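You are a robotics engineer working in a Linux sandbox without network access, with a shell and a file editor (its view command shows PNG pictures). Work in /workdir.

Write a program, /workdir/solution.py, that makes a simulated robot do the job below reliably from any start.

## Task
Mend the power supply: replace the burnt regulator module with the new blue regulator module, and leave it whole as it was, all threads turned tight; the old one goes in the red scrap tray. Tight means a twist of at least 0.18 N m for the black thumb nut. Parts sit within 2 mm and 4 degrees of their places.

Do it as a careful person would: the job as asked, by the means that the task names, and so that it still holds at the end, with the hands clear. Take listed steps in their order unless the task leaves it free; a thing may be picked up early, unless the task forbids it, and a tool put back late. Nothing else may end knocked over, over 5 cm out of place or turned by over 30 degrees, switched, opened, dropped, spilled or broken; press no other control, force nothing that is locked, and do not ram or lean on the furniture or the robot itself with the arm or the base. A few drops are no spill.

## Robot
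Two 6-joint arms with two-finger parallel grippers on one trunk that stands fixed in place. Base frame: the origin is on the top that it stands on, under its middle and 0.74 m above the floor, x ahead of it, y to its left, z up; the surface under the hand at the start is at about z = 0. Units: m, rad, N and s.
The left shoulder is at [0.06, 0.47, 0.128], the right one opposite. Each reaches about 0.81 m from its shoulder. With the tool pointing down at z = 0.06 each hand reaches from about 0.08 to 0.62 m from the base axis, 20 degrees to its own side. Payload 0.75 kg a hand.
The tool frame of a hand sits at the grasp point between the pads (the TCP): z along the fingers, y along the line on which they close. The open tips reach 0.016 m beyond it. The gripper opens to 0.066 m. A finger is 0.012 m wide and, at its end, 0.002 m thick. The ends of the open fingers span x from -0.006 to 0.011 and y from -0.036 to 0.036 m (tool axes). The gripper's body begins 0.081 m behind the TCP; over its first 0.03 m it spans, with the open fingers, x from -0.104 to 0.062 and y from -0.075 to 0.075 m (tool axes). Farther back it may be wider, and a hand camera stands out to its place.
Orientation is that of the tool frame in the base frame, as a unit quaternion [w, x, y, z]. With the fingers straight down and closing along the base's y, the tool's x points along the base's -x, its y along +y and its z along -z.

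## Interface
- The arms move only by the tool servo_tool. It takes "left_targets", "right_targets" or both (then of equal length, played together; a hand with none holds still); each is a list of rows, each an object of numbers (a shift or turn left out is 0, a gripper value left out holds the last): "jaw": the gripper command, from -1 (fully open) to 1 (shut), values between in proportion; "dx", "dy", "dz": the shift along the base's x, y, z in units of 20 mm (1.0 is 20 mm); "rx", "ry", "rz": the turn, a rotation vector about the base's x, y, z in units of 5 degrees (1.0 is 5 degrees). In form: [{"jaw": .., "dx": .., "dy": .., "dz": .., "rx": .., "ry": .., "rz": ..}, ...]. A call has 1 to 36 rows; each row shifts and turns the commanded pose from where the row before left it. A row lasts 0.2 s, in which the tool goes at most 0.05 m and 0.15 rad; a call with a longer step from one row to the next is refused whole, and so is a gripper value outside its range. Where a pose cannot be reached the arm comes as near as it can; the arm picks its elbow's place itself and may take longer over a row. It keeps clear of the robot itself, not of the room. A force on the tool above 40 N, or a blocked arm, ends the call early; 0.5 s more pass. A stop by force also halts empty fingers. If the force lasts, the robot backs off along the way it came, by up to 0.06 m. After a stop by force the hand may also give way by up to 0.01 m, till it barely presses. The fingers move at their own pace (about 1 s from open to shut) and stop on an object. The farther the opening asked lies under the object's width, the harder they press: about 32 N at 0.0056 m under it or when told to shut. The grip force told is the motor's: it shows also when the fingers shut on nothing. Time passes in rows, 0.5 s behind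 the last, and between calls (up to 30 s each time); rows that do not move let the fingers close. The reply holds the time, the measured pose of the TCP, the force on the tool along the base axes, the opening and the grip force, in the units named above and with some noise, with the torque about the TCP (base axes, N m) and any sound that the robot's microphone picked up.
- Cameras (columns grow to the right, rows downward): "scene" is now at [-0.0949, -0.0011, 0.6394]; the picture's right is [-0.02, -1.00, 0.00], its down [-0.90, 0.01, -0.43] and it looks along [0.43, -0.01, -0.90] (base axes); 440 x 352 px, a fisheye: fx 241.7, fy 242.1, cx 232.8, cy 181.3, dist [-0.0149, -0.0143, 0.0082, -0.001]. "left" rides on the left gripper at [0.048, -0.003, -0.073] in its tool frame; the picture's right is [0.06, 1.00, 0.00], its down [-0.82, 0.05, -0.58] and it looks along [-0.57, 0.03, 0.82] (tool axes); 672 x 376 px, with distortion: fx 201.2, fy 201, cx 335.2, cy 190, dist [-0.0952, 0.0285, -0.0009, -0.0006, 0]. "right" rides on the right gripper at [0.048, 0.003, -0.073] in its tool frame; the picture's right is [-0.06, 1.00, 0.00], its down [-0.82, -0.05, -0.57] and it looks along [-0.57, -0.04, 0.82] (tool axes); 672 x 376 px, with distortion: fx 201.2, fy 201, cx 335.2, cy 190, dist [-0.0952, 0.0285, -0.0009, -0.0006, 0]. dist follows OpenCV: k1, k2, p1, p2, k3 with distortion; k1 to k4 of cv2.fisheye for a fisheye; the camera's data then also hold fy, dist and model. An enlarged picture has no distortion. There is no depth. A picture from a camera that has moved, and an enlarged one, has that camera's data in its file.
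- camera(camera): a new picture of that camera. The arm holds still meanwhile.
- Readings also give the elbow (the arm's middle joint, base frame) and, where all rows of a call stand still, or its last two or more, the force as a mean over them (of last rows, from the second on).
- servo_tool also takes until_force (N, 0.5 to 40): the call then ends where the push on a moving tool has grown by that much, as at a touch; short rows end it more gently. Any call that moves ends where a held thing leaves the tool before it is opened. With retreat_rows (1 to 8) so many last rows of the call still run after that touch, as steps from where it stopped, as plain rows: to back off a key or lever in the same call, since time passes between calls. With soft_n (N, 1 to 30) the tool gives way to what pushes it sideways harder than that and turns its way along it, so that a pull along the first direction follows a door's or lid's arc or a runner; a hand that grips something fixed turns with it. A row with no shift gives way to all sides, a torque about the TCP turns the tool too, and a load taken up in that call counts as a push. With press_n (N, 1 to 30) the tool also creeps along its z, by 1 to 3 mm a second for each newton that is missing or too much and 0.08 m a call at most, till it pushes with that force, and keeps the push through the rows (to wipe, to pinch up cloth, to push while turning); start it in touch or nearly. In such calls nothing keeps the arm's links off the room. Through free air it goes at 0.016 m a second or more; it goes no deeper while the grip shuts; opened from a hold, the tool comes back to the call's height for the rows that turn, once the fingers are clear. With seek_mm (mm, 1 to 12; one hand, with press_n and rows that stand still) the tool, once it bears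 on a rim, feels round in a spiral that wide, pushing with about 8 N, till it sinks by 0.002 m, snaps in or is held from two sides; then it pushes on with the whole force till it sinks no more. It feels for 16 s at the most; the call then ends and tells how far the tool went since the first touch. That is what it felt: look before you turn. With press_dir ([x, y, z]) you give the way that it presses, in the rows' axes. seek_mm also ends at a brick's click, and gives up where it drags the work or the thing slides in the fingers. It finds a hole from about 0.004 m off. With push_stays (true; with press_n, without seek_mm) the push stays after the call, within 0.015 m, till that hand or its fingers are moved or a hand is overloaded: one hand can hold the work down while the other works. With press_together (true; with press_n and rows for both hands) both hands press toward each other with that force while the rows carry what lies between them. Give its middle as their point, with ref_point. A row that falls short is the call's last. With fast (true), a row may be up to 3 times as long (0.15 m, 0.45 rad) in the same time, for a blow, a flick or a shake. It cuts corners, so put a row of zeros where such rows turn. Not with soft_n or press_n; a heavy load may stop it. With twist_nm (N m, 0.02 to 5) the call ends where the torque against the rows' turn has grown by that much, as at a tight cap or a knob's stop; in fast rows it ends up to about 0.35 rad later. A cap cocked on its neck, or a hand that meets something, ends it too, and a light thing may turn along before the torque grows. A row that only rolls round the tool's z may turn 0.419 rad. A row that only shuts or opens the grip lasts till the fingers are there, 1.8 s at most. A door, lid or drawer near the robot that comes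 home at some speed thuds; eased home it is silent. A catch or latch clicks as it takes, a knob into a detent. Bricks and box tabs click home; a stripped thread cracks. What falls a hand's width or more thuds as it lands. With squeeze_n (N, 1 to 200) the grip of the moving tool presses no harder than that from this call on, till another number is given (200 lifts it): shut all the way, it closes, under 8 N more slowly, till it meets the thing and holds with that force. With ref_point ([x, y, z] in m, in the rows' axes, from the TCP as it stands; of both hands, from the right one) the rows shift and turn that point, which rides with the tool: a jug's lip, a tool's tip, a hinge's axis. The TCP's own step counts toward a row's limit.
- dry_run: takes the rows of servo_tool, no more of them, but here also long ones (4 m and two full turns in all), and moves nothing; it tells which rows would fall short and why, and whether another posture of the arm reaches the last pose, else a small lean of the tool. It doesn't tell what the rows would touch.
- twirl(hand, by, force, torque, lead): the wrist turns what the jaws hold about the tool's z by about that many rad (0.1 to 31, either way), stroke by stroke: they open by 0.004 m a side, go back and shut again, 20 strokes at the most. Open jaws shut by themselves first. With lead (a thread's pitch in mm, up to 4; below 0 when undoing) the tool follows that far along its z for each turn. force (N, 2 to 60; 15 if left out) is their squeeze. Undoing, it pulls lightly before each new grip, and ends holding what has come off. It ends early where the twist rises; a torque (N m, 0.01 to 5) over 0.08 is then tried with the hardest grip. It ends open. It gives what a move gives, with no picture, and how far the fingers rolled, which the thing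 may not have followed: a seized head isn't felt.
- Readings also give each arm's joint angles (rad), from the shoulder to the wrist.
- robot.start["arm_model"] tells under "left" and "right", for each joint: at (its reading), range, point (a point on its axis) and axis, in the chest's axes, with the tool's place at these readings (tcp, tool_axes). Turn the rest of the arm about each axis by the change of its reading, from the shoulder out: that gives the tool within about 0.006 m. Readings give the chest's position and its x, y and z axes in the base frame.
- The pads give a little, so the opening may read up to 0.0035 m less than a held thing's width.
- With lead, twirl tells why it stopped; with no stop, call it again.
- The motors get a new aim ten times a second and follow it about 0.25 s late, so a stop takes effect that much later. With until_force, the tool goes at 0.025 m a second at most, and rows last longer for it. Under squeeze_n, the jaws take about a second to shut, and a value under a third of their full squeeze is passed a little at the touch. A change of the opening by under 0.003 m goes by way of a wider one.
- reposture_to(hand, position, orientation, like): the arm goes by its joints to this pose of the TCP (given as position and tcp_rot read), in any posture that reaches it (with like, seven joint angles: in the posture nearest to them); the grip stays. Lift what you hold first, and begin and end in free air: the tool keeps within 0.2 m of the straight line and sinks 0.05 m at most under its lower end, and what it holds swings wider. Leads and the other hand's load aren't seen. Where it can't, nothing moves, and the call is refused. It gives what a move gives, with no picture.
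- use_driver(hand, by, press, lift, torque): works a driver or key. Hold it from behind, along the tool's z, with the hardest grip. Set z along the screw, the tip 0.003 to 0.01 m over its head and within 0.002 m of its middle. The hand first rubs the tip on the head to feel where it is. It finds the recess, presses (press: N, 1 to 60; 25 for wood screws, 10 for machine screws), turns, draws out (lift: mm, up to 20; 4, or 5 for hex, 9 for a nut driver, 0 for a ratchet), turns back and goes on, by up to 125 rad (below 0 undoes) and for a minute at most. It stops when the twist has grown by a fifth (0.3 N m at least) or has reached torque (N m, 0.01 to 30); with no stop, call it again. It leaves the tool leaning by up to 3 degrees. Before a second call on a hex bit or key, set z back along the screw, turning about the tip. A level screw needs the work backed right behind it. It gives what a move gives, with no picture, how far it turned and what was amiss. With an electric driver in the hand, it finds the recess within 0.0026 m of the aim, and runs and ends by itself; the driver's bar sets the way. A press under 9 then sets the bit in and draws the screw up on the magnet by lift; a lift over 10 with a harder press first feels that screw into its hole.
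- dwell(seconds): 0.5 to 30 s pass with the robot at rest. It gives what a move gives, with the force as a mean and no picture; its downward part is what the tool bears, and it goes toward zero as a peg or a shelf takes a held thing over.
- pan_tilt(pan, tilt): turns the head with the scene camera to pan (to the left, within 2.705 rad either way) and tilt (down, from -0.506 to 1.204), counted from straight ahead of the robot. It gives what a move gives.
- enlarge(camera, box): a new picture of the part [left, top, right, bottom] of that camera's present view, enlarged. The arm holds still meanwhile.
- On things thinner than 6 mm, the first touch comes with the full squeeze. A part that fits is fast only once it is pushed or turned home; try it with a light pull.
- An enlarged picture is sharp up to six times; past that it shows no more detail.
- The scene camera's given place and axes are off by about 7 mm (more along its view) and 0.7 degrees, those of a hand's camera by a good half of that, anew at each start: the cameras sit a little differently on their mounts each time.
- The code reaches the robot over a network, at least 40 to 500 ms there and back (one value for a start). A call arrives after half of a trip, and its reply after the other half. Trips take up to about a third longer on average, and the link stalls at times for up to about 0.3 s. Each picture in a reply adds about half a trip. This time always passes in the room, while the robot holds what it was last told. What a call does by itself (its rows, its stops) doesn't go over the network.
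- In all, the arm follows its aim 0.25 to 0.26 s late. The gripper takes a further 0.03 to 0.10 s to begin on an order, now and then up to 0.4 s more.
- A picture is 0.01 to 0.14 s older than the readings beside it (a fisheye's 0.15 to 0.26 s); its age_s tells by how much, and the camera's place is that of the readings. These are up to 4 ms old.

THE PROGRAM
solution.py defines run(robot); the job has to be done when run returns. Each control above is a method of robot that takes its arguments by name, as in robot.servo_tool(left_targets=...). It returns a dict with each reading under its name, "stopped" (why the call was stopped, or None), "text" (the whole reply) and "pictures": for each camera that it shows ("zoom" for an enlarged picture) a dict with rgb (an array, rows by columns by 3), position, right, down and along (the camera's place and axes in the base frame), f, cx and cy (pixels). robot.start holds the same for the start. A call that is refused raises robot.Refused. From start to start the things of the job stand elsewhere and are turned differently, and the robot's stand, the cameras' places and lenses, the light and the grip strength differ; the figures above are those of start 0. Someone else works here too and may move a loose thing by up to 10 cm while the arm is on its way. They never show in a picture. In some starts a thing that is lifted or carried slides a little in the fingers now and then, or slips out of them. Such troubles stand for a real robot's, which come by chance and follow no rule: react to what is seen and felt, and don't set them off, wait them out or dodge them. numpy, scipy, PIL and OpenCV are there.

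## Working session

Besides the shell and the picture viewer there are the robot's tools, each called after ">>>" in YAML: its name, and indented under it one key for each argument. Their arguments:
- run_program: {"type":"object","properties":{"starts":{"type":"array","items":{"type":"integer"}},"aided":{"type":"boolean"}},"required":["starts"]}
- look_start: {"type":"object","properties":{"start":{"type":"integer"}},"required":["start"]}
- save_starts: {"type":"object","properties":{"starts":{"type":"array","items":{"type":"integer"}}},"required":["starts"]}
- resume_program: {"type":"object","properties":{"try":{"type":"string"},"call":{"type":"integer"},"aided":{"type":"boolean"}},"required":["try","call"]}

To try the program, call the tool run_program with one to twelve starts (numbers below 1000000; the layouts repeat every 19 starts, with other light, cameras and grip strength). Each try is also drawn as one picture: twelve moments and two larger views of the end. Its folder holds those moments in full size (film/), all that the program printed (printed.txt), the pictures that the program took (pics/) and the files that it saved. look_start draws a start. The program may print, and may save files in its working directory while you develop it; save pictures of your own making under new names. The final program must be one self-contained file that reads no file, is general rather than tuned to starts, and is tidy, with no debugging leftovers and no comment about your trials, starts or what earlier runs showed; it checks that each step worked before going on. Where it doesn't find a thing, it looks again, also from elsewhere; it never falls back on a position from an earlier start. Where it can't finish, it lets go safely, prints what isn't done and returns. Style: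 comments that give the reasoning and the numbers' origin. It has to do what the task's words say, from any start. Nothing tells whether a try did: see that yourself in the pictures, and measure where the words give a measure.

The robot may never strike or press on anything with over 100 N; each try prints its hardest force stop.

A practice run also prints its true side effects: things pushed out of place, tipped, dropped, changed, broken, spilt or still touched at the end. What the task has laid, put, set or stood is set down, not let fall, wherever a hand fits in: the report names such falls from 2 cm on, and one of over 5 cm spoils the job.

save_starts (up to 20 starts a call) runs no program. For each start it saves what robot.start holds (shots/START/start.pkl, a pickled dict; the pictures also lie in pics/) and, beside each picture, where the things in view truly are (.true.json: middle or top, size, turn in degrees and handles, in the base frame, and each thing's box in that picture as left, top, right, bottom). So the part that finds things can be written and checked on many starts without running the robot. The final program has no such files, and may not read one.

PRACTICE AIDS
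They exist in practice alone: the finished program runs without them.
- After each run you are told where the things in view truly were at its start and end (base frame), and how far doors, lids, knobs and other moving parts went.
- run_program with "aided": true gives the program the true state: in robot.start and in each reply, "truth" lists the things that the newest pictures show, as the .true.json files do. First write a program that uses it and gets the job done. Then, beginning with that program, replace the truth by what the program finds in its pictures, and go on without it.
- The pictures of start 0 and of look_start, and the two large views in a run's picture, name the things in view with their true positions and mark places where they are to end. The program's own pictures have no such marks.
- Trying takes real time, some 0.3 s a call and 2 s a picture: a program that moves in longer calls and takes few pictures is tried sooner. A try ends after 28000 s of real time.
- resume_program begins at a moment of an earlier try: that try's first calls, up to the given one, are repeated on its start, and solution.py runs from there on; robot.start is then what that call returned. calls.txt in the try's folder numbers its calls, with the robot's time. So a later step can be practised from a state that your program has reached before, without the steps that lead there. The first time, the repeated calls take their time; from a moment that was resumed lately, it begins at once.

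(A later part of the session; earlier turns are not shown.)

```bash
cd /workdir && cat src/e_bench.py src/f_hand.py
```

```text
# ---------------------------------------------------------------- the bench

def bare_mat(view, doubt):
    """The pixels that show bare mat, at least doubt (an angle) away from anything else."""
    brightness, blueness, greenness = np.moveaxis(view.beside_mat(), 2, 0)
    # Shadows keep the mat's hue within these bounds, and darken it by up to a half.
    mat = (np.abs(blueness) < 0.12) & (np.abs(greenness) < 0.04) & (brightness > -0.9)
    mat = cv2.morphologyEx(mat.astype(np.uint8), cv2.MORPH_OPEN, np.ones((5, 5), np.uint8))
    size = 2 * round(doubt * view.f) + 1
    return cv2.erode(mat, cv2.getStructuringElement(cv2.MORPH_ELLIPSE, (size, size))) > 0


class Bench:
    """How high the things on the bench may reach, cell by cell.

    Wherever a camera sees bare mat, all the air along its ray is free. What no ray has
    cleared counts as solid.
    """

    CELL = 4 * MM
    CORNER = np.array([-0.2, -0.28, 0])
    SHAPE = (220, 215, 75)

    def __init__(self, views):
        cells = np.moveaxis(np.indices(self.SHAPE[:2]), 0, 2) * self.CELL + self.CORNER[:2]
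        heights = np.full(self.SHAPE[:2], np.inf)
        masks = [bare_mat(view, (0.9 if view.tool is None else 0.3) * DEG) for view in views]
        for level in np.arange(0, 0.1, self.CELL):
            for view, mask in zip(views, masks):
                rest = np.nonzero(np.isinf(heights))
                pixels = view.project(np.insert(cells[rest], 2, level, 1))
                column, row = np.clip(pixels, 0, np.array(mask.shape[::-1]) - 1).round().astype(int).T
                heights[rest] = np.where(mask[row, column] & view.shows(pixels), level, np.inf)
        # The cards in their rack stand 0.09 m high; only the leaflets, which lean back at about
        # 60 degrees, rise above that.
        inland = cv2.distanceTransform((heights > 0).astype(np.uint8), cv2.DIST_L2, 5) * self.CELL
        heights = np.minimum(heights, np.clip(1.9 * inland, 0.09, 0.27))
        self.heights = cv2.morphologyEx(heights.astype(np.float32), cv2.MORPH_CLOSE, np.ones((2, 2), np.uint8))
        self.heights[norm(cells) < 0.04] = 1  # the head's mast

    def footprint(self, points, margin=0.0):
        mask = np.zeros(self.SHAPE[:2], np.uint8)
        cells = ((points - self.CORNER)[:, 1::-1] / self.CELL).round().astype(np.int32)
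        cv2.fillConvexPoly(mask, cv2.convexHull(cells), 1)
        return cv2.dilate(mask, np.ones((2 * round(margin / self.CELL) + 1,) * 2, np.uint8)) > 0

    def forget(self, thing):
        """Take a thing that has been recognised off the map: its own shape is known better."""
        self.heights[self.footprint(place(thing.pose, thing.solid.corners), 8 * MM)] = 0


class Space:
    """The distance (up to 4 cm) from any point to the bench's map and some things on it."""

    def __init__(self, bench, things):
        heights = bench.heights.copy()
        for thing in things:
            for bottom, top, _ in thing.solid.parts:
                corners = place(thing.pose, np.vstack([bottom, top]))
                heights = np.maximum(heights, bench.footprint(corners) * corners[:, 2].max())
        level = np.array([cv2.distanceTransform((heights <= (k + 0.25) * Bench.CELL).astype(np.uint8), cv2.DIST_L2, 5)
                          for k in range(Bench.SHAPE[2])])
        self.level = level[0] * Bench.CELL
        level = np.minimum(level, 10) ** 2
        self.field = level.copy()
        for k in range(1, 10):
            np.minimum(self.field[k:], level[:-k] + k * k, out=self.field[k:])

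    @staticmethod
    def cells(points):
        return np.clip(((points - Bench.CORNER) / Bench.CELL).round().astype(int), 0, np.array(Bench.SHAPE) - 1).T

    def clearance(self, points):
        x, y, z = self.cells(points)
        return np.sqrt(self.field[z, x, y].min()) * Bench.CELL

    def room(self, points):
        """The distance on the mat from each point to the nearest thing."""
        x, y, _ = self.cells(points)
        return self.level[x, y]


def block(low, high, spacing=13 * MM):
    """Points on the surface of a box."""
    axes = [np.linspace(a, b, int((b - a) / spacing) + 2) for a, b in zip(low, high)]
    points = np.array(list(itertools.product(*axes)))
    return points[(np.isclose(points, low) | np.isclose(points, high)).any(1)]


# The gripper's body in the tool frame: rail, camera, bracket and motor (mm).
HAND_BODY = np.vstack([block(np.array(low) * MM, np.array(high) * MM) for low, high in (
    ((-28, -75, -98), (28, 75, -62)), ((28, -12, -90), (62, 12, -62)),
    ((-104, -25, -135), (-25, 25, -84)), ((-35, -35, -235), (35, 35, -95)))])


def hand_points(opening):
    fingers = [finger_corners(opening, side).reshape(3, 4, 3) for side in (-1, 1)]
    along = [np.linspace(finger[k], finger[k + 1], 6).reshape(-1, 3) for finger in fingers for k in (0, 1)]
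    return np.vstack([HAND_BODY, *along])


# ---------------------------------------------------------------- finding, taking and setting down

# The middle of the pads' contact, in the tool frame: the fingertips lie 3.5 mm off the tool's axis.
PAD = np.array([3.5, 0, 10]) * MM
SLACK = 14 * MM  # how much wider than a thing the fingers open for it
BACK = 35 * MM  # from this far back the camera sees a thing between the fingers
# The arm stays within the width of its own foot, since a wall may stand beside that.
ELBOW_LIMIT, HAND_LIMIT = 0.495, 0.535


class Grip:
    """A way to hold a thing: the tool's pose in the thing's frame, and the width between the pads."""

    def __init__(self, point, closing, pointing, width, squeeze=200, pad=PAD):
        closing, pointing = unit(np.array(closing, float)), unit(np.array(pointing, float))
        self.pose = frame(np.array(point) * MM, np.c_[np.cross(closing, pointing), closing, pointing]) @ shift(*-pad)
        self.width, self.squeeze, self.opening = width * MM, squeeze, width * MM + SLACK


class Worker:
    """The left arm at the bench: it finds things, moves clear of them, takes them and sets them down."""

    def __init__(self, robot, things):
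        self.robot, self.things = robot, things
        self.arm = Arm(robot, "left")
        self.shoulder = self.arm.chain.points[1]
        self.middle = standing(0.3, 0.2, self.outward(np.array([0.3, 0.2])), 0.22) @ DOWN
        self.head_lens = robot.start["pictures"]["scene"]
        self.bench, self.head, self.views = None, None, []
        self.held = self.grip = self.in_hand = None

    # ---- moving clear of things

    def space(self, *leaving):
        return Space(self.bench, [thing for thing in self.things
                                  if thing.pose is not None and thing not in (*leaving, self.held)])

    def outward(self, point):
        """The direction from the shoulder to a point, as an angle."""
        return np.arctan2(*(point[:2] - self.shoulder[:2])[::-1])

    def clearance(self, space, joints, points):
        """How far some points of the tool frame, and the forearm, keep from everything."""
        pose, links, _ = self.arm.chain.links(joints)
        points = np.vstack([place(pose, points), np.linspace(links[2], links[4], 8) - (0, 0, 0.04)])
        if links[2, 1] > ELBOW_LIMIT or points[:, 1].max() > HAND_LIMIT:
            return -1.0
        # The mat's height is known well, so 3 mm above it are as good as 8 mm beside a thing.
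        return min(space.clearance(points), points[:, 2].min() + 5 * MM)

    def room_for(self, space, pose, opening, back=BACK):
        """The hand's clearance at a pose and on the way in along its fingers; below 0 if out of reach."""
        points, least = hand_points(opening), np.inf
        if space.clearance(place(pose, points)) == 0:
            return 0.0
        for distance in (0, back):
            joints = self.arm.posture(pose @ shift(z=-distance))
            least = min(least, -1.0 if joints is None else self.clearance(space, joints, points))
            if least <= 0:
                break
        return least

    def raised(self, pose, height):
        """The posture above a pose, drawn in or out a little where the arm's reach needs it."""
        way = self.outward(pose[:3, 3])
        for slide in (0, -0.03, 0.03, -0.06, 0.06, -0.1, 0.1, 0.15):
            above = shift(slide * np.cos(way), slide * np.sin(way), max(0, height - pose[2, 3])) @ pose
            joints = self.arm.posture(above)
            if joints is not None and self.arm.chain.links(joints)[1][2, 1] < ELBOW_LIMIT:
                return above
        raise Trouble("no posture above a pose")

    def travel(self, goal):
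        """Go to a pose in free air by the lowest clear way: up, across and down."""
        arm, space = self.arm, self.space()
        points = hand_points(arm.opening)
        if self.held:
            corners = self.held.solid.corners
            points = np.vstack([points, place(self.in_hand, block(corners.min(0), corners.max(0)))])
        ends = [self.clearance(space, joints, points) for joints in (arm.joints, arm.posture(goal))]
        ways = []
        for via, height in itertools.product(([], [arm.posture(self.middle)]), (0, 0.06, 0.09, 0.12, 0.15, 0.18, 0.21, 0.25)):
            try:
                up = arm.line(self.raised(arm.pose, height))
                across = up[-1:]
                for joints in (*via, arm.posture(self.raised(goal, height))):
                    across += arm.swing(joints, across[-1])
                down = arm.line(goal, start=across[-1])
            except Trouble:
                continue
            # Swings are quick and loose, so they need more room than the straight moves at the ends.
            needs = (min(0.01, ends[0] - 2 * MM), 0.022, min(0.01, ends[1] - 2 * MM))
            spare = min(self.clearance(space, joints, points) - need
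                        for path, need in zip((up, across, down), needs) for joints in path)
            ways.append((spare, up + across + down))
            if spare >= 0:
                break
        spare, path = max(ways, key=lambda way: way[0], default=(-1, None))
        log('travel', height, len(via), len(path or ()), round(spare / MM))  #D
        if spare < -0.01:
            raise Trouble("no clear way for the hand")
        self.go(path)

    def swing_to(self, goal):
        """Swing to a pose high above the things, for which no map is needed; False if out of reach."""
        joints = self.arm.posture(goal)
        if joints is None or self.arm.chain.links(joints)[1][2, 1] > ELBOW_LIMIT:
            return False
        self.go(self.arm.swing(joints))
        self.arm.play([STILL])
        return True

    def go(self, path, **options):
        stopped = self.arm.follow(path, **options)
        self.check_hold()
        if stopped:
            raise Trouble(f"the hand was stopped: {stopped}")

    def move(self, goal, stride=0.01, **options):
        self.go(self.arm.line(goal, stride), **options)

    def line_up(self, goal, way, distance, within=0.4 * MM):
        """Stop a distance (m) short of a pose, exactly on the line that leads to it along a direction."""
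        before = shift(*-distance * np.array(way)) @ goal
        self.move(before, 0.006)
        self.arm.trim(before, way, within)
        self.check_hold()

    # ---- finding

    def head_view(self, points=None):
        """A picture from the head: of the bench's left half, or enlarged round some points."""
        box = [80, 20, 380, 320]
        if points is not None:
            pixels = self.head.project(points) - self.head.centre
            radius = norm(pixels)[:, None]  # the lens is close to an equidistant fisheye
            lens = self.head_lens
            pixels = pixels / radius * lens["f"] * np.arctan(radius / self.head.f) + (lens["cx"], lens["cy"])
            size = lens["rgb"].shape[1::-1]
            box = [int(v) for v in (*np.maximum(pixels.min(0), 0), *np.minimum(pixels.max(0), size))]
        picture = self.robot.enlarge(camera="scene", box=box)["pictures"]["zoom"]
        return View(picture, camera_pose(picture))

    def survey(self):
        """Map the bench anew, from the head and from stations spread over the hand's reach."""
        arm, views = self.arm, []
        arm.jaws(FULL_OPENING)
        if self.bench:
            self.travel(self.middle)
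        for x, y, lean, roll in ((0.3, 0.15, -0.25, 1.57), (0.26, 0, -0.25, 1.57), (0.12, 0.13, -0.25, 1.57),
                                 (0.12, 0.13, 0, 0), (0.26, 0, 0, 0), (0.38, 0.1, 0, 0), (0.38, 0.1, -0.5, 2.6),
                                 (0.36, 0.3, -0.5, 2.6), (0.36, 0.3, -0.25, 1.57), (0.34, 0.4, 0, 0)):
            station = standing(x, y, self.outward(np.array([x, y])), 0.22) @ spin(y=lean) @ DOWN @ spin(z=roll)
            if self.swing_to(station):
                views.append(arm.look())
        self.head = self.head_view()
        self.bench = Bench([self.head, *views])
        self.views = views + [self.head_view(rectangle(x, x + 0.32, y, y + 0.32, 0))
                              for x in (-0.05, 0.2) for y in (-0.1, 0.17)]
        log('survey', len(views))  #D
        dump('survey', head=vd(self.head), views=[vd(v) for v in self.views], heights=self.bench.heights.copy())  #D

    def vantages(self, point, distance):
        """Poses from which the camera has a clear look at a point, the nearest first."""
        arm, space, found = self.arm, self.space(), []
        points = hand_points(FULL_OPENING)
        # This ray runs through the middle of the part of the picture that the fingers leave free.
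        sight = arm.mount[:3, 3] + np.outer((0, 0.65, 1), turn((0, -14 * DEG, 0))[:, 2] * distance)
        for lean, roll in itertools.product((0, -0.35, 0.35, -0.7, 0.6), np.arange(-3, 4) * 0.8):
            pose = spin(z=self.outward(point)) @ spin(y=lean) @ DOWN @ spin(z=roll)
            pose[:3, 3] = point - place(pose, sight[2])
            joints = arm.posture(pose)
            if joints is not None and self.clearance(space, joints, points) > 0.02 and space.clearance(place(pose, sight[:2])) > 0.01:
                found.append((np.abs(joints - arm.joints).max() + 3 * abs(lean), pose))
        poses = []
        for _, pose in sorted(found, key=lambda pair: pair[0]):
            if all(norm(gap(pose, other)[3:]) > 1 for other in poses):
                poses.append(pose)
        return poses

    def neighbours(self, thing, pose):
        return [(other.solid, other.pose) for other in self.things if other is not thing and other.pose is not None
                and norm(other.pose[:3, 3] - pose[:3, 3]) < other.radius + thing.radius + 0.02]

    def look_at(self, thing, pose, margin=0.012):
        self.arm.play([STILL])
        return self.arm.look(place(pose, thing.solid.corners), margin)

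    def measure(self, thing, view, guess, leeway=(0.01, 0.01, 1.5 * MM, DEG, DEG, 0.2), axes=np.eye(3)):
        """Fit a thing to a picture from a near guess; None unless the picture bears it out."""
        if thing.solid is COVER:
            return find_cover(view, guess)
        others = self.neighbours(thing, guess)
        fit = Fit([view], guess, lambda view, pose: thing.solid.edges(view, pose, others),
                  np.array([4, 2.5, 1.5, 0.8, 0.5]) * MM, leeway, axes)
        likeness = thing.likeness(view, fit.pose, others)
        log('  fit', thing.name, fit.matched, round(fit.share, 2), round(likeness, 2), mmdeg(gap(guess, fit.pose)))  #D
        sketch(view, thing, fit.pose, others)  #D
        return fit if fit.matched > 25 and fit.share > 0.6 and likeness > 0.4 else None

    def recognise(self, thing, view, guess):
        """The thing in a picture, at a guessed pose or within a few centimetres of it."""
        fits = [self.measure(thing, view, guess)]
        if not fits[0] or fits[0].share < 0.8:
            fits += [self.measure(thing, view, pose)
                     for _, pose in thing.guesses(view, place(guess, thing.solid.middle), 0.03, 1)]
        return max(filter(None, fits), key=lambda fit: fit.share, default=None)

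    def candidates(self, thing):
        """Where the survey's pictures suggest that a thing lies, the likeliest first."""
        found = []
        for view in self.views:
            ray = view.rays(np.array(view.rgb.shape[1::-1]) * (0.5, 0.5 if view.tool is None else 0.3))
            found += thing.guesses(view, view.eye - ray * view.eye[2] / ray[2], 0.17, 2)
        taken = [place(other.pose, other.solid.middle) for other in self.things
                 if other is not thing and other.solid is thing.solid and other.pose is not None]
        for score, pose in sorted(found, key=lambda pair: -pair[0]):
            middle = place(pose, thing.solid.middle)
            if score > 0.3 and all(norm(middle - other) > 1.5 * thing.radius for other in taken):
                log('candidate', thing.name, round(score, 2), middle / MM)  #D
                taken.append(middle)
                yield pose

    def inspect(self, thing, guess, looks):
        """Look at a place from up to so many sides, till the thing is recognised there."""
        if self.arm.opening < FULL_OPENING - 5 * MM and not self.held:
            self.arm.jaws(FULL_OPENING)
        for pose in self.vantages(place(guess, thing.solid.middle), 0.12 + 1.3 * thing.radius)[:looks]:
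            self.travel(pose)
            fit = self.recognise(thing, self.look_at(thing, guess, 0.02), guess)
            if fit:
                self.record(thing, fit.pose)
                return True
        return False

    def locate(self, thing):
        """Find a thing: where it last was, or else anywhere on the bench."""
        if thing.pose is not None and self.inspect(thing, thing.pose, 2):
            return
        for attempt in range(3):
            if thing.pose is not None or attempt:
                print(f"looking for {thing.name} again")
                self.survey()
            if any(self.inspect(thing, guess, 2) for guess in itertools.islice(self.candidates(thing), 4)):
                return
        raise Trouble(f"{thing.name} cannot be found")

    def record(self, thing, pose):
        """Note where a thing is; the parts of the supply move together."""
        if thing.pose is not None and thing.symmetry == 2 and pose[:3, 0] @ thing.pose[:3, 0] < 0:
            pose = pose @ spin(z=np.pi)
        thing.pose = pose
        self.bench.forget(thing)
        if thing.mount is not None:
            for part in self.things:
                if part.mount is not None and part is not thing:
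                    part.pose = pose @ inverse(thing.mount) @ part.mount
        check(self, thing)  #D

    # ---- taking and setting down

    def best_grip(self, thing, grips, pose=None, space=None):
        """The first of some grips that has ample room, or the roomiest that will do; None if none does."""
        pose, space = thing.pose if pose is None else pose, space or self.space(thing)
        best, most = None, 5 * MM
        for grip in grips:
            room = self.room_for(space, pose @ grip.pose, grip.opening)
            if room > most + (2 * MM if best else 0):
                best, most = grip, room
            if most > 0.012:
                break
        return best

    def reach_for(self, thing, grip):
        """Bring the open fingers round a thing, after a last look at it."""
        self.arm.jaws(grip.opening)
        self.travel(thing.pose @ grip.pose @ shift(z=-BACK))
        fit = self.measure(thing, self.look_at(thing, thing.pose), thing.pose)
        if not fit or norm(gap(thing.pose, fit.pose)[:3]) > 6 * MM:
            raise Trouble(f"{thing.name} is not where it was")
        self.record(thing, fit.pose)
        goal = thing.pose @ grip.pose
        self.line_up(goal, goal[:3, 2], 0.02)
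        self.move(goal, 0.005, free=False)
        log('at', mmdeg(gap(goal, self.arm.pose)))  #D
        if norm(gap(goal, self.arm.pose)[:3]) > 5 * MM:
            raise Trouble(f"the fingers did not get round {thing.name}")

    def grasp(self, thing, grip):
        arm = self.arm
        arm.play(arm.relax())
        arm.jaws(0, squeeze_n=grip.squeeze)
        log('grasp', thing.name, arm.opening, arm.grip_force)  #D
        if abs(arm.opening + MM - grip.width) > 3 * MM:  # the pads give by about a millimetre
            raise Trouble(f"the grip on {thing.name} failed")
        self.held, self.grip, self.in_hand = thing, grip, inverse(arm.pose) @ thing.pose
        self.empty_bias = arm.bias.copy()

    def take(self, thing, grip, height=0.025):
        self.reach_for(thing, grip)
        self.grasp(thing, grip)
        self.lift(height)

    def lift(self, height):
        self.held.mount = None
        self.move(shift(z=height) @ self.arm.pose, 0.005)

    def check_hold(self):
        """The fingers close on nothing when a thing has slipped out."""
        thing = self.held
        if thing and self.arm.opening < self.grip.width - 6 * MM:
            self.held = None
            raise Trouble(f"{thing.name} slipped out of the fingers")

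    def regard(self):
        """Measure how the held thing sits in the fingers now."""
        thing, arm = self.held, self.arm
        view = self.look_at(thing, arm.pose @ self.in_hand, 8 * MM)
        self.check_hold()
        fit = self.measure(thing, view, view.tool @ self.in_hand, (4 * MM, MM, 4 * MM, DEG, 5 * DEG, DEG), view.tool[:3, :3])
        if fit:
            thing.pose, self.in_hand = fit.pose, inverse(view.tool) @ fit.pose
            log('in hand', thing.name, six(self.in_hand @ self.grip.pose))  #D
            check(self, thing)  #D
        return fit

    def tool_for(self, pose):
        """The tool's pose that puts the held thing at a pose."""
        return pose @ inverse(self.in_hand)

    def set_down(self, pose):
        """Carry the held thing to a pose on the bench, press it lightly onto that and let go."""
        self.travel(shift(z=0.025) @ self.tool_for(pose))
        self.regard()
        goal = self.tool_for(pose)
        self.line_up(goal, UPRIGHT, 0.01, 0.8 * MM)
        self.move(shift(z=-2 * MM) @ goal, 0.003, free=False)
        log('down', mmdeg(gap(goal, self.arm.pose)), self.arm.force)  #D
        self.let_go(pose)

    def let_go(self, pose):
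        arm, thing = self.arm, self.held
        thing.pose, self.held = pose, None
        arm.jaws(self.grip.opening)
        arm.bias = self.empty_bias
        self.move(arm.pose @ shift(z=-BACK), 0.006)

    def spots(self, space, radius, near):
        """Places on the bare mat with a radius of room, the best first: roomy and near a point."""
        grid = np.array(list(itertools.product(np.arange(-0.04, 0.5, 0.02), np.arange(-0.1, 0.5, 0.02), [0])))
        room, reach = space.room(grid), norm(grid[:, :2] - self.shoulder[:2])
        cost = 0.3 * norm(grid[:, :2] - near[:2]) - np.minimum(room, radius + 0.05) + 0.5 * np.abs(reach - 0.38)
        return [grid[k] for k in np.argsort(cost) if room[k] > radius and 0.22 < reach[k] < 0.53]
```

```bash
cd /workdir && cat src/g_job.py src/x_run.py src/x_dbg.py dev.py
```

```text
# ---------------------------------------------------------------- the job

def grips_round(point, closing, zero, angles, width):
    """Grips along one line, pointing at angles (degrees) round it, with the camera on either side."""
    closing = np.array(closing, float)
    return [Grip(point, side * closing, turn(closing * angle * DEG) @ zero, width) for angle in angles for side in (1, -1)]


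ALL_ROUND = np.arange(-180, 180, 7.5)
MODULE_GRIPS = (grips_round((-2, 0, 23), (0, 0, 1), (0, 1, 0), ALL_ROUND, 46)  # from the tab's end to the top
                + grips_round((0, 10.5, 30.5), (0, 0, 1), (0, -1, 0), np.arange(-55, 56, 5), 31)  # the heat sink alone
                + grips_round((0, 0, 30), (1, 0, 0), (0, 1, 0), ALL_ROUND, 38)  # across the board
                + grips_round((0, 5.1, 36), (0, 1, 0), (0, 0, -1), ALL_ROUND, 20.4))  # from the chip to the fins
# Between the transformer and the stud there is room only for fingers on the chip and the fins.
PULL_GRIPS = grips_round((0, 5.1, 35), (0, 1, 0), (0, 0, -1), (0, -15, -30), 20.4)
# A module that lies on its side can be taken so only at a slant, which the socket allows too.
PLUG_GRIPS = [Grip((0, 5.1, 37), (0, 1, 0), (np.sin(a), 0, -np.cos(a)), 20.4) for a in np.array([38, 42, 46]) * DEG]
COVER_GRIPS = grips_round((0, 0, 87), (0, 1, 0), (0, 0, -1), (0, -15, 15, -30, 30), 14.4)
NUT_SQUEEZE = 25
STROKE = 2.85  # the last joint turns 3.05 rad either way


def nut_grip(yaw, lean=0.0):
    """A grip with the nut on the tool's axis and the fingertips 3 mm above its underside."""
    axes = turn((0, 0, yaw)) @ turn((0, lean, 0))
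    return Grip((0, 0, 9.5), axes[:, 1], -axes[:, 2], 24.4, NUT_SQUEEZE, PAD * (0, 0, 1))


NUT_GRIPS = [nut_grip(yaw) for yaw in np.arange(12) * 30 * DEG]


def steep(grips, pose):
    """Those grips that come from at least 33 degrees above the bench, the steepest first."""
    slopes = [(pose @ grip.pose)[2, 2] for grip in grips]
    return [grips[k] for k in np.argsort(np.round(slopes, 2), kind="stable") if slopes[k] < -np.sin(33 * DEG)]


class Job(Worker):

    def __init__(self, robot):
        self.chassis = Thing("the chassis", CHASSIS)
        self.cover = Thing("the cover", COVER, symmetry=2)
        self.tray = Thing("the scrap tray", TRAY, symmetry=2)
        self.new = Thing("the new module", NEW_MODULE, MODULE_DOWNS)
        self.old = Thing("the burnt module", OLD_MODULE, MODULE_DOWNS)
        self.nuts = [Thing("a thumb nut", NUT, symmetry=30) for _ in STUDS]
        super().__init__(robot, [self.chassis, self.cover, self.tray, self.new, self.old, *self.nuts])
        self.chassis.mount = self.cover.mount = np.eye(4)
        for nut, stud in zip(self.nuts, STUDS):
            nut.mount = stud @ shift(z=COVER_TOP)

    # ---- getting ready

    def prepare(self):
        """Only the left arm reaches the supply in every place, so the right one is put aside."""
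        right = Arm(self.robot, "right")
        right.anchor()
        right.follow(right.swing(right.posture(standing(0.28, -0.42, 0, 0.27) @ DOWN)))
        self.arm.anchor()
        self.calibrate()
        self.survey()
        self.locate(self.cover)
        self.locate(self.tray)

    def spot_supply(self):
        """The supply's pose as the head sees it, with the hand out of its view."""
        self.swing_to(standing(0.32, 0.4, 0, 0.27) @ DOWN)
        for pan, tilt in ((0.5, 1.0), (0.35, 1.1))[::-1]:
            self.arm.note(self.robot.pan_tilt(pan=pan, tilt=tilt))
            self.arm.play([STILL] * 2)
            self.head = self.head_view()
            for _, guess in self.cover.guesses(self.head, np.array([0.28, 0.14]), 0.22, 5):
                fit = find_cover(self.head_view(place(guess, rectangle(-0.1, 0.1, -0.08, 0.08, COVER_TOP))), guess)
                if fit:
                    return standing(*fit.pose[:2, 3], heading(fit.pose)), fit
        raise Trouble("the power supply cannot be found")

    def calibrate(self):
        """Find the errors of the arm's readings by looking at the cover's vents from many sides."""
        arm = self.arm
        supply, fit = self.spot_supply()
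        arm.sightings, fingers = [], False
        for yaw, roll, lean in ((0, 0, -0.2), (0, 0.4, -0.2), (0, -0.4, -0.2), (0, 0, -0.6), (1.3, 0, -0.1), (-1.3, 0, -0.1),
                                (2.4, 0, -0.4), (0, 0, 0.15)):
            above = standing(*supply[:2, 3], self.outward(supply[:3, 3]), COVER_TOP)
            if not self.swing_to(above @ spin(roll, lean) @ spin(z=yaw) @ DOWN @ shift(0.005, 0, -0.1)):
                continue
            if not fingers:
                fingers = arm.sight_fingers()
                arm.calibrate()
            view = arm.look(place(supply, VENTS[:, :3]), 0.03 if len(arm.sightings) < 3 else 0.01)
            fit = find_cover(view, supply)
            log('cal', fingers, fit and (fit.matched, fit.expected, mmdeg(gap(supply, fit.pose))))  #D
            if fit:
                arm.sight(fit, "supply")
                supply = arm.calibrate()["supply"]
        log('zero', arm.zero / DEG, 'mount', six(inverse(arm.told_mount) @ arm.mount), np.abs(arm.misfit).max())  #D
        if not fingers or len(arm.sightings) < 6 or np.abs(arm.misfit).max() > 7:
            raise Trouble("the hand's camera could not be calibrated")
        for part in self.things:
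            if part.mount is not None:
                part.pose = supply @ part.mount

    # ---- the new module: from lying anyhow to lying on its side

    def side_poses(self, space, near, count=24):
        """Poses on its side from which the new module can be taken for plugging in."""
        rest = self.new.rests[MODULE_DOWNS.index(ON_SIDE)]
        pointing = np.arctan2(*(rest @ PLUG_GRIPS[0].pose)[1::-1, 2])
        poses, tried = [], []
        for spot in self.spots(space, 0.05, near):
            if len(poses) < count and all(norm(spot - other) > 0.05 for other in tried):
                tried.append(spot)
                for off in np.array([0, -25, 25, -50, 50]) * DEG:
                    pose = standing(*spot[:2], self.outward(spot) + off - pointing) @ rest
                    if self.room_for(space, pose @ PLUG_GRIPS[1].pose, PLUG_GRIPS[1].opening) > 0.012:
                        poses.append(pose)
        return poses

    def transfer(self, space, grips, start, ends):
        """A grip and one of some poses such that the hand has room at both ends, or None."""
        usable = {}

        def room(grip):
            if grip not in usable:
                usable[grip] = self.room_for(space, start @ grip.pose, grip.opening)
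            return usable[grip]

        grips = steep(grips, start)
        for need in (0.011, 0.005):
            for end in ends:
                both = sorted(steep(grips, end), key=lambda g: max((start @ g.pose)[2, 2], (end @ g.pose)[2, 2]))
                for grip in both:
                    if room(grip) > need and self.room_for(space, end @ grip.pose, grip.opening) > need:
                        return grip, end
        return None

    def turn_new_module(self):
        """Lay the new module on its side; where it lies cramped, it is first moved into the open."""
        module = self.new
        for _ in range(4):
            self.locate(module)
            space = self.space(module)
            if module.lies(ON_SIDE) and self.best_grip(module, PLUG_GRIPS, space=space):
                return
            sides = self.side_poses(space, module.pose[:3, 3])
            move = self.transfer(space, MODULE_GRIPS, module.pose, sides)
            spots = [place(pose, module.solid.middle) for pose in sides[::6]]
            for spot, rest, yaw in itertools.product(spots, module.rests[:2], np.arange(8) * np.pi / 4):
                if move:
                    break
                stage = standing(*spot[:2], self.outward(spot) + yaw) @ rest
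                move = self.transfer(space, MODULE_GRIPS, module.pose, [stage])
                if move and not self.transfer(space, MODULE_GRIPS, stage, sides[:8]):
                    move = None
            if not move:
                raise Trouble("there is no room to turn the new module")
            log('move', MODULE_GRIPS.index(move[0]), move[0].width, (module.pose @ move[0].pose)[:3, 2], (move[1] @ move[0].pose)[:3, 2], move[1][:3, 3])  #D
            self.take(module, move[0])
            self.set_down(move[1])
        raise Trouble("the new module does not stay on its side")

    # ---- opening the supply

    def lay_aside(self, thing, grip, margin):
        """A pose on the mat for a part, clear of the room that the hand needs for the new module."""
        space, needed = self.space(thing), []
        ends = [self.chassis.pose @ spin(z=yaw) @ SEAT for yaw in (0, np.pi)] + [self.new.pose] * (self.new.mount is None)
        for end, back in itertools.product(ends, (0, BACK)):
            needed.append(place(end @ PLUG_GRIPS[1].pose @ shift(z=-back), hand_points(FULL_OPENING)))
        low, high = thing.solid.corners.min(0), thing.solid.corners.max(0)
        for spot in self.spots(space, high[1] + margin, thing.pose[:3, 3]):
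            for yaw in np.array([0, 30, -30, 60, -60, 90, -90]) * DEG:
                pose = standing(*spot[:2], heading(thing.pose) + yaw) @ thing.rests[0]
                local = place(inverse(pose), np.vstack(needed))
                if (space.room(place(pose, block(low, high))).min() > margin
                        and not ((local > low - 0.025) & (local < high + 0.025)).all(1).any()
                        and self.room_for(space, pose @ grip.pose, grip.opening) > 0.0075):
                    return pose
        raise Trouble(f"there is no room to lay {thing.name} aside")

    def over_stud(self, nut, roll):
        """The grip on a nut that puts the last joint at an angle."""
        joints = self.arm.posture(spin(z=self.outward(nut.pose[:3, 3])) @ DOWN + shift(*place(nut.pose, (0, 0, 0.02))) - np.eye(4))
        if joints is None:
            raise Trouble("a stud is out of reach")
        joints[5] = roll + self.arm.zero[5]
        tool = inverse(nut.pose) @ self.arm.chain.pose(joints)
        return nut_grip(np.arctan2(-tool[0, 1], tool[1, 1]))

    def undo_nut(self, nut):
        arm = self.arm
        self.locate(self.cover)
        grip = self.over_stud(nut, STROKE * arm.roll_sign)
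        spot = self.lay_aside(nut, self.over_stud(nut, 0), 0.035)
        self.reach_for(nut, grip)
        start = nut.pose
        for stroke in range(8):
            self.grasp(nut, grip)
            arm.play(arm.roll_rows(-2 * STROKE))
            log('stroke', stroke, mmdeg(gap(start @ grip.pose, arm.pose))[:3], arm.torque)  #D
            if stroke == 7:
                break
            self.held = None
            arm.jaws(grip.opening - 4 * MM)
            arm.play(arm.roll_rows(2 * STROKE))
            fit = self.measure(nut, self.look_at(nut, nut.pose), nut.pose, (0.005, 0.005, 0.003, 0.005, 0.005, 0.01))
            if fit:
                nut.pose = fit.pose
            log('nut', mmdeg(gap(start, nut.pose)))  #D
        self.lift(0.025)
        self.regard()
        self.set_down(self.facing(spot, nut))

    def facing(self, spot, nut):
        """A pose on a spot for a held nut, turned so that the last joint is in its middle."""
        tool = spin(z=self.outward(spot[:3, 3])) @ DOWN
        return standing(*spot[:2, 3], heading(tool @ self.in_hand))

    def lift_cover(self):
        cover = self.cover
        self.locate(cover)
        grip = self.best_grip(cover, self.nearest_first(COVER_GRIPS, cover.pose), space=self.space(cover, self.chassis))
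        if not grip:
            raise Trouble("the cover's handle is out of reach")
        spot = self.lay_aside(cover, grip, 0.02)
        self.reach_for(cover, grip)
        self.grasp(cover, grip)
        self.lift(0.03)
        self.move(shift(z=0.07) @ self.arm.pose)
        self.set_down(spot)

    def nearest_first(self, grips, pose):
        """Steep grips first, and of these the one that turns the wrist the least."""
        out = turn((0, 0, self.outward(pose[:3, 3])))[:, 0]
        return sorted(grips, key=lambda grip: round((pose @ grip.pose)[2, 2], 2) + 0.004 * (pose @ grip.pose)[:3, 0] @ out)

    def find_socket(self):
        """The cover looks alike from both ends; the open chassis tells which end has the socket."""
        chassis = self.chassis
        for pose in self.vantages(place(chassis.pose, chassis.solid.middle), 0.25)[:3]:
            self.travel(pose)
            view, fits = self.look_at(chassis, chassis.pose, 0.02), []
            guess = chassis.pose
            for yaw in (0, np.pi):
                self.old.pose = guess @ spin(z=yaw) @ SEAT
                fits.append(self.measure(chassis, view, guess @ spin(z=yaw)))
            if any(fits):
                best = max(filter(None, fits), key=lambda fit: fit.share)
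                self.cover.pose = self.cover.pose @ spin(z=np.pi * fits.index(best))
                self.old.mount = SEAT
                self.record(chassis, best.pose)
                return
        raise Trouble("the chassis is not where it was")

    # ---- changing the modules

    def scrap_old_module(self):
        old, arm = self.old, self.arm
        self.locate(self.tray)
        self.locate(self.chassis)
        grip = self.best_grip(old, self.nearest_first(PULL_GRIPS, old.pose), space=self.space(old, self.chassis))
        arm.jaws(grip.opening - 2 * MM)
        self.travel(old.pose @ grip.pose @ shift(z=-BACK))
        fit = self.measure(self.chassis, self.look_at(self.chassis, self.chassis.pose, 0), self.chassis.pose)
        self.record(self.chassis, fit.pose)
        goal = old.pose @ grip.pose
        self.line_up(goal, goal[:3, 2], 0.022)
        self.move(goal, 0.005, free=False)
        self.grasp(old, grip)
        old.mount = None
        self.move(shift(z=0.03) @ arm.pose, 0.002, free=False)
        log('pulled', said(arm.reply), mmdeg(gap(goal, arm.pose)))  #D
        self.move(shift(z=0.02) @ arm.pose)
        space, found = self.space(), []
        for lean, yaw in itertools.product((25 * DEG, 0), np.arange(8) * np.pi / 4):
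            pose = self.tray.pose @ spin(z=yaw) @ shift(0, -0.018, 0.005) @ spin(x=-lean)
            room = self.room_for(space, self.tool_for(pose), grip.opening, 0.02)
            found.append((min(room, 0.012) + 0.002 * abs(np.sin(yaw)) + 0.01 * lean, pose))
        self.set_down(max(found, key=lambda pair: pair[0])[1])
        self.locate(self.tray)

    def plug_new_module(self):
        new, arm, chassis = self.new, self.arm, self.chassis
        self.locate(chassis)
        self.turn_new_module()
        grip = self.best_grip(new, PLUG_GRIPS)
        self.take(new, grip)
        self.regard()
        self.travel(self.tool_for(chassis.pose @ shift(z=0.035) @ SEAT))
        for _ in range(2):
            self.regard()
            fit = self.measure(chassis, self.look_at(chassis, chassis.pose, 0), chassis.pose)
            self.record(chassis, fit.pose)
            goal = self.tool_for(chassis.pose @ SEAT)
            self.line_up(goal, UPRIGHT, 0.013, 0.25 * MM)
        for depth in (8, 5, 2, -1, -4, -7, -10):
            self.move(shift(z=depth * MM) @ goal, 0.002, free=False)
            log('plug', depth, mmdeg(gap(goal, arm.pose)), arm.force, said(arm.reply))  #D
        self.regard()
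        self.move(goal, 0.002, free=False)
        self.let_go(chassis.pose @ SEAT)
        new.mount = SEAT
        self.locate(chassis)
        fit = self.measure(new, self.look_at(new, new.pose), new.pose)
        log('seated', six(inverse(new.pose) @ fit.pose))  #D

    def steps(self):
        return [("get ready", self.prepare),
                ("turn the new module", self.turn_new_module),
                ("undo the first nut", lambda: self.undo_nut(self.nuts[0])),
                ("undo the second nut", lambda: self.undo_nut(self.nuts[1])),
                ("lift the cover off", self.lift_cover),
                ("find the socket", self.find_socket),
                ("scrap the burnt module", self.scrap_old_module),
                ("plug the new module in", self.plug_new_module)]

# ---- debugging harness
ROBOT=None; COUNT=[0]; TRUTH={}; NAMES={'the chassis':'power supply chassis','the cover':'power supply cover','the scrap tray':'red scrap tray','the new module':'blue regulator module','the burnt module':'burnt regulator module','a thumb nut':'black thumb nut'}
class Spy:
    def __init__(s,r,n=0): s.r=r; s.start=r.start; s.Refused=r.Refused; s.n=n; s.t=0
    def __getattr__(s,k):
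        f=getattr(s.r,k)
        def g(**kw):
            out=f(**kw); s.n+=1; s.t=out.get('t',s.t)
            if out.get('truth'): TRUTH['now']=out['truth']
            h=[l for l in said(out) if l.startswith('heard')]
            if h or out.get('stopped'): log('!!',k,h,out.get('stopped'))
            return out
        return g
def log(*a):
    print('[%d]'%(ROBOT.n if ROBOT else 0),*[round(float(x),4) if isinstance(x,(float,np.floating)) else x for x in a],file=LOG,flush=True)
def dump(name,**kw): save('%s%d.pkl'%(name,ROBOT.n),kw)
def sketch(view,thing,pose,others,E=None):
    if not ROBOT: return
    im=draw(view,pose,thing.solid.edges(view,pose,others) if E is None else E,col=(255,0,0)); k=0
    while os.path.exists('f%04d_%d.jpg'%(ROBOT.n,k)): k+=1
    Image.fromarray(im).save('f%04d_%d.jpg'%(ROBOT.n,k),quality=88)
    if not k: save('v%04d.pkl'%ROBOT.n,dict(view=vd(view),name=thing.name,pose=pose,others=[p for _,p in others]))
def check(job,thing):
    c=place(thing.pose,thing.solid.middle); T=[t for t in TRUTH.get('now',[]) if t['name']==NAMES[thing.name] and 'centre' in t]
    if T: t=min(T,key=lambda t:norm(c-t['centre'])); log('   truth',thing.name,c/MM,'off',(c-t['centre'])/MM,'yaw',round(t['yaw'],1))
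def pack(job):
    ix=lambda t:None if t is None else job.things.index(t)
    d={k:v for k,v in job.__dict__.items() if k not in('robot','arm','things','chassis','cover','tray','new','old','nuts','bench','head','views','held','grip')}
    return dict(d=d,things=[{k:v for k,v in t.__dict__.items() if k in('pose','mount')} for t in job.things],heights=job.bench and job.bench.heights,head=job.head and vd(job.head),views=[vd(v) for v in job.views],held=ix(job.held),grip=job.grip and job.grip.__dict__,n=ROBOT.n,
      arm={k:v for k,v in job.arm.__dict__.items() if k not in('robot','chain','reply')},start=job.start0)
def unpack(robot,f):
    p=load(f); live=robot.start; robot.start=p['start']; job=Job(robot); job.__dict__.update(p['d']); job.arm.__dict__.update(p['arm'])
    for t,x in zip(job.things,p['things']): t.__dict__.update(x)
    if p['heights'] is not None: job.bench=Bench.__new__(Bench); job.bench.heights=p['heights']
    job.head=p['head'] and dv(p['head']); job.views=[dv(v) for v in p['views']]; job.held=None if p['held'] is None else job.things[p['held']]
    if p['grip']: job.grip=Grip.__new__(Grip); job.grip.__dict__.update(p['grip'])
    robot.n=p['n']
    if 'left_position' in live: job.arm.note(live)
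    return job
import sys, traceback
LOG=sys.stdout
def run(robot):
    global ROBOT,LOG
    LOG=open('log.txt','w'); ROBOT=robot=Spy(robot); first=0
    if 'arm_model' in robot.start: job=Job(robot); job.start0={k:v for k,v in robot.start.items() if k!='truth'}
    else: job=unpack(robot,RESUME); first=int(RESUME[-6:-4])
    for k,(name,step) in list(enumerate(job.steps()))[first:LAST]:
        save('state%02d.pkl'%k,pack(job)); log('=====',k,name,robot.t,'cpu',time.process_time())
        try: PERFORM(job,step)
        except Exception as e:
            log(traceback.format_exc()); print('FAILED',k,name,robot.n,repr(e)); return
    save('state%02d.pkl'%(k+1),pack(job)); log('===== end',robot.t,'cpu',time.process_time())
PERFORM=lambda job,step: step()

import pickle, os, time
from PIL import Image
np.set_printoptions(precision=2, suppress=True, linewidth=170)
def truth(r,name): return [t for t in r['truth'] if t['name']==name and 'centre' in t]
def save(name,obj): pickle.dump(obj,open(name,'wb'))
def load(name): return pickle.load(open(name,'rb'))
def six(T): return np.r_[T[:3,3]/MM,turn_vector(T)/DEG]
def mmdeg(g): return np.r_[g[:3]/MM,g[3:]/DEG]
def said(r): return [l for l in r['text'].split('\n') if not l.startswith(('left_','right_','chest','head','t:','left joints','right joints'))]
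def show(a,tag='',goal=None):
    print(tag,'t',a.reply['t'],'p',a.pose[:3,3]/MM,'' if goal is None else 'err %s'%mmdeg(gap(goal,a.pose)),'F',a.force,'M',a.torque,'w',a.opening,a.grip_force,a.reply['stopped'] or '',said(a.reply) or '')
def draw(view,T,E,scale=1,col=(0,255,0),im=None):
    if im is None: im=cv2.resize(view.rgb,None,fx=scale,fy=scale,interpolation=cv2.INTER_CUBIC)
    for u in view.project(place(T,E[:,:3])):
        if np.abs(u).max()<5000: cv2.circle(im,tuple(int(round(x)) for x in ((u+.5)*scale-.5)*16),12,col,-1,cv2.LINE_AA,4)
    return im
def keep(a,name,**extra):
    save(name,dict(arm={k:v for k,v in a.__dict__.items() if k not in('robot','chain','reply')},chain=a.chain.__dict__,**extra))
def restore(robot,name,side='left'):
    d=load(name); a=Arm.__new__(Arm); a.__dict__.update(d['arm']); a.robot=robot
    a.chain=Chain.__new__(Chain); a.chain.__dict__.update(d['chain'])
    if robot: 
        a.reply=robot.start
        if side+'_position' in robot.start: a.note(robot.start)
    return a,d
def vd(v): return dict(v.__dict__)
def dv(d):
    v=View.__new__(View); v.__dict__.update(d); return v
import glob
for f in sorted(glob.glob('/workdir/src/[a-w]_*.py'))+['/workdir/src/x_dbg.py','/workdir/src/x_run.py']: exec(compile(open(f).read(),f,'exec'))
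def grid(ims,out='m',cols=3,scale=1):
    h=max(i.shape[0] for i in ims);w=max(i.shape[1] for i in ims);rows=(len(ims)+cols-1)//cols
    W=np.zeros((h*rows,w*cols,3),np.uint8)
    for j,i in enumerate(ims):
        if i.ndim==2: i=np.dstack([i]*3)
        W[j//cols*h:j//cols*h+i.shape[0],j%cols*w:j%cols*w+i.shape[1]]=i
    if scale!=1: W=cv2.resize(W,None,fx=scale,fy=scale,interpolation=cv2.INTER_AREA if scale<1 else cv2.INTER_CUBIC)
    Image.fromarray(W).save('/workdir/v/'+out+'.png')
def gam(im,g=.55): return (255*(im/255.)**g).astype(np.uint8)
def tri(V,pts,F=np.eye(4),cols=3,w=672,h=378):
    "triangulate montage pixel coordinates; result in frame F (mm) and ray misses"
    A=np.zeros((3,3));b=np.zeros(3);R=[]
    for x,y in pts:
        v=V[int(y//h)*cols+int(x//w)]; r=unit(v.pose[:3,:3]@np.r_[(np.array([x%w,y%h])-v.centre)/v.f,1]); P=np.eye(3)-np.outer(r,r); A+=P;b+=P@v.eye;R.append((P,v.eye))
    p=np.linalg.solve(A,b); return place(inverse(F),p)/MM, round(max(norm(P@(p-e)) for P,e in R)/MM,2)
def dimfit(make,dims,views,pose,fixed=(),reaches=(2,1.5,1,.6,.4,.4),nuis=(.3*MM,.1*DEG)):
    "fit a Solid's dimensions (dict, mm), its pose and small per-view corrections"
    names=[k for k in dims if k not in fixed]; n=len(names); P=[np.eye(4)]*len(views); X=np.zeros((len(views),6)); d0=dict(dims)
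    for reach in reaches:
        S=make(**dims); G=[(make(**{**dims,k:dims[k]+1e-3}).samples[:,:3]-S.samples[:,:3])/1e-3 for k in names]
        idx={tuple(np.round(s,9)):i for i,s in enumerate(S.samples)}
        N=n+6+6*len(views); H=np.zeros((N,N)); b=np.zeros(N); tot=m=0
        for j,v in enumerate(views):
            T=pose@nudge(X[j]); E=S.edges(v,T)
            if not len(E): continue
            I=[idx[tuple(np.round(e[:6],9))] for e in E]
            span=max(2.5,reach*MM*v.f/norm(T[:3,3]-v.eye)); im=cv2.GaussianBlur(tone(v.rgb),(0,0),max(.7,span/10))
            px,ac,wh,st=find_steps(v,im,moved(T,E),span); w=st/(1+(wh/(span/2))**2)**2; k=np.arange(len(E)),w.argmax(1); miss,w=wh[k],w[k]
            loc=(place(T,E[:,:3])-v.eye)@v.pose[:3,:3]; sl=v.f/loc[:,2:]*np.c_[ac,-(ac*loc[:,:2]).sum(1)/loc[:,2]]@v.pose[:3,:3].T@T[:3,:3]
            J=np.zeros((len(E),N)); J[:,:n]=np.array([(sl*g[I]).sum(1) for g in G]).T; J6=np.c_[sl,np.cross(E[:,:3],sl)]; J[:,n:n+6]=J6; J[:,n+6+6*j:n+12+6*j]=J6
            H+=J.T@(J*w[:,None]); b+=J.T@(w*miss); tot+=len(E); m+=((abs(miss)<1.5)&(w>.1)).sum()
        pr=np.r_[np.full(n,1/2**2),[1/.005**2]*3,[1/.05**2]*3,np.tile([1/nuis[0]**2]*3+[1/nuis[1]**2]*3,len(views))]*4
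        b[n+6:]-=pr[n+6:]*X.ravel(); x=np.linalg.solve(H+np.diag(pr),b)
        dims={**dims,**{k:dims[k]+x[i] for i,k in enumerate(names)}}; pose=pose@nudge(x[n:n+6]); X+=x[n+6:].reshape(-1,6)
    sd=np.sqrt(np.diag(np.linalg.inv(H+np.diag(pr))))
    print(m,tot,six(pose)); print(', '.join('%s=%.1f%s'%(k,dims[k],'?' if sd[i]>.3 else '') for i,k in enumerate(names)))
    return dims,pose,[pose@nudge(x) for x in X]
def colours(S,views,poses):
    out={}
    for v,T in zip(views,poses):
        u=np.mgrid[4:668:5,4:374:5].reshape(2,-1).T; r=unit(np.c_[(u-v.centre)/v.f,np.ones(len(u))]@v.pose[:3,:3].T); d,c=S.cast(T,v.eye,r)
        ok=~behind_fingers(v,v.eye+r*.2)
        for k,p in zip(np.round(c[ok]).astype(int),v.rgb[u[ok,1],u[ok,0]]): out.setdefault(tuple(map(int,k)),[]).append(p)
    for k,p in sorted(out.items(),key=lambda a:-len(a[1]))[:26]: print(k,len(p),np.median(p,0))
```

```bash
cd /workdir && cat runs/023_start8/log.txt | cut -c1-200 | head -70; ls runs/023_start8 | head -80
```

```text
[0] ===== 0 get ready 0 cpu 0.4058
[13] cal True (294, 294, array([ -8.04, -14.23,   3.92,  -2.09,   0.52,  -3.52]))
[16] cal True (292, 311, array([-0.14,  1.54, -0.85,  1.33,  0.77,  0.26]))
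[19] cal True (312, 312, array([ 0.39, -0.08, -0.13, -0.22, -0.19,  0.08]))
[22] cal True (305, 312, array([ 0.07, -0.24,  0.14, -0.11,  0.01,  0.08]))
[25] cal True (312, 312, array([-1.08, -0.33,  0.15, -0.05,  0.15, -0.08]))
[28] cal True (312, 312, array([ 0.37, -0.08,  0.25,  0.05,  0.21, -0.04]))
[32] cal True (312, 312, array([-0.07, -0.36,  0.21, -0.  ,  0.09,  0.05]))
[35] cal True (311, 311, array([ 0.11, -0.07, -0.02, -0.14,  0.15, -0.05]))
[35] zero [-0.    0.26  0.06 -1.96  1.33  3.39] mount [-0.44 -0.47  3.1  -0.23  0.45 -0.06] 2.1346
[71] survey 10
[71] travel 0 0 15 18
[74]    truth the cover [323.33  63.47  52.48] off [-0.67  3.47 -0.52] yaw -80.0
[74] candidate the scrap tray 0.95 [394.3  260.68  14.  ]
[74] travel 0 0 12 18
[77]   fit the scrap tray 106 0.23 0.91 [ 1.42  1.74  0.92  0.74 -0.21 -2.12]
[77]   fit the scrap tray 119 0.32 0.93 [-1.53 -1.05  0.29  0.74  0.38 -2.91]
[77] travel 0 0 20 18
[80]   fit the scrap tray 148 0.39 0.91 [ 2.13  2.45  0.38  1.36  1.3  -3.84]
[80]   fit the scrap tray 118 0.31 0.9 [-0.36 -0.7   1.83  0.1   0.81 -2.14]
[80] candidate the scrap tray 0.63 [ 351.58 -158.07   14.  ]
[80] candidate the scrap tray 0.57 [ 256.04 -108.33   14.  ]
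[80] travel 0.18 0 19 18
[83]   fit the scrap tray 52 0.12 0.68 [-0.28 -1.32 -1.04 -0.58  0.72 -1.92]
[83]   fit the scrap tray 94 0.22 0.76 [ 0.24 -2.07 -0.05 -0.27 -0.04 -0.03]
[83] travel 0 0 20 4
[86]   fit the scrap tray 53 0.11 0.54 [ 0.79 -0.78 -1.01 -0.83  0.03  1.27]
[86]   fit the scrap tray 84 0.18 0.57 [ 1.56 -1.56 -2.04 -0.74  1.51 -0.47]
[86] candidate the scrap tray 0.43 [-30.18 -27.23  14.  ]
[87] travel 0.12 0 15 7
[123] survey 10
[123] candidate the scrap tray 0.95 [394.3  260.68  14.  ]
[123] travel 0 0 22 18
[126]   fit the scrap tray 156 0.41 0.91 [ 2.16  2.96  0.29  1.85  1.29 -3.95]
[126]   fit the scrap tray 105 0.27 0.9 [-0.56 -0.63  1.2   0.02  0.51 -1.92]
[126] travel 0 0 20 18
[129]   fit the scrap tray 104 0.25 0.91 [ 1.28  1.59  0.43  0.58  0.48 -1.85]
[129]   fit the scrap tray 121 0.28 0.93 [-1.47 -1.03 -0.41  1.05  0.38 -2.73]
[129] candidate the scrap tray 0.63 [ 352.14 -156.75   14.  ]
[129] candidate the scrap tray 0.57 [ 252.4 -108.6   14. ]
[129] travel 0.18 0 20 18
[132]   fit the scrap tray 50 0.13 0.46 [-0.54  0.21 -0.68  0.26  0.16 -0.95]
[132]   fit the scrap tray 107 0.27 0.53 [ 0.19  0.13 -0.45 -0.68 -0.68  0.14]
[132] travel 0.12 0 20 3
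[135]   fit the scrap tray 53 0.12 0.66 [ 1.36 -0.06 -0.58 -0.24 -0.02  1.94]
[135]   fit the scrap tray 86 0.2 0.75 [-1.26 -0.19  1.29 -0.23  0.85  0.88]
[135] candidate the scrap tray 0.43 [-29.04 -27.5   14.  ]
[136] travel 0 0 17 4
[172] survey 10
[172] candidate the scrap tray 0.95 [394.3  260.68  14.  ]
[172] travel 0 0 22 18
[175]   fit the scrap tray 146 0.38 0.91 [ 1.97  2.61  0.27  1.67  1.33 -3.99]
[175]   fit the scrap tray 116 0.3 0.9 [-0.58 -0.73  1.28  0.17  0.42 -1.88]
[175] travel 0 0 20 14
[178]   fit the scrap tray 96 0.26 0.91 [ 1.22  1.79  0.31  0.55  0.49 -1.83]
[178]   fit the scrap tray 113 0.3 0.93 [-1.62 -0.88 -0.66  0.86  0.92 -2.76]
[178] candidate the scrap tray 0.63 [ 351.29 -158.89   14.  ]
[178] candidate the scrap tray 0.58 [ 256.81 -109.37   14.  ]
[178] travel 0.18 0 26 12
[181]   fit the scrap tray 55 0.13 0.68 [-0.8   0.57  0.06  0.08  0.64 -1.52]
[181]   fit the scrap tray 91 0.21 0.75 [-0.77 -0.93  0.59  0.01  0.06 -0.15]
[181] travel 0.12 0 20 4
[184]   fit the scrap tray 63 0.13 0.54 [ 0.18  0.25 -1.33 -0.31  0.67  0.75]
[184]   fit the scrap tray 88 0.19 0.58 [ 0.85 -3.65 -2.34 -0.86  1.28 -0.51]
[184] candidate the scrap tray 0.52 [419.52 -85.48  14.  ]
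[184] travel 0.15 0 22 17
[187]   fit the scrap tray 25 0.06 0.4 [ 0.43 -0.48  0.18 -0.66 -0.39  0.98]
[187]   fit the scrap tray 46 0.11 0.59 [-0.65 -0.09  0.1   0.16  0.07 -1.62]
[187] travel 0 0 19 9
[190]   fit the scrap tray 19 0.05 0.38 [ 0.39 -0.36  0.33  0.11 -0.16  0.14]
calls.txt
f0077_0.jpg
f0077_1.jpg
f0080_0.jpg
f0080_1.jpg
f0083_0.jpg
f0083_1.jpg
f0086_0.jpg
f0086_1.jpg
f0126_0.jpg
f0126_1.jpg
f0129_0.jpg
f0129_1.jpg
f0132_0.jpg
f0132_1.jpg
f0135_0.jpg
f0135_1.jpg
f0175_0.jpg
f0175_1.jpg
f0178_0.jpg
f0178_1.jpg
f0181_0.jpg
f0181_1.jpg
f0184_0.jpg
f0184_1.jpg
f0187_0.jpg
f0187_1.jpg
f0190_0.jpg
f0190_1.jpg
film
film.png
log.txt
pics
printed.txt
solution.py
state00.pkl
survey123.pkl
survey172.pkl
survey71.pkl
v0077.pkl
v0080.pkl
v0083.pkl
v0086.pkl
v0126.pkl
v0129.pkl
v0132.pkl
v0135.pkl
v0175.pkl
v0178.pkl
v0181.pkl
v0184.pkl
v0187.pkl
v0190.pkl
```

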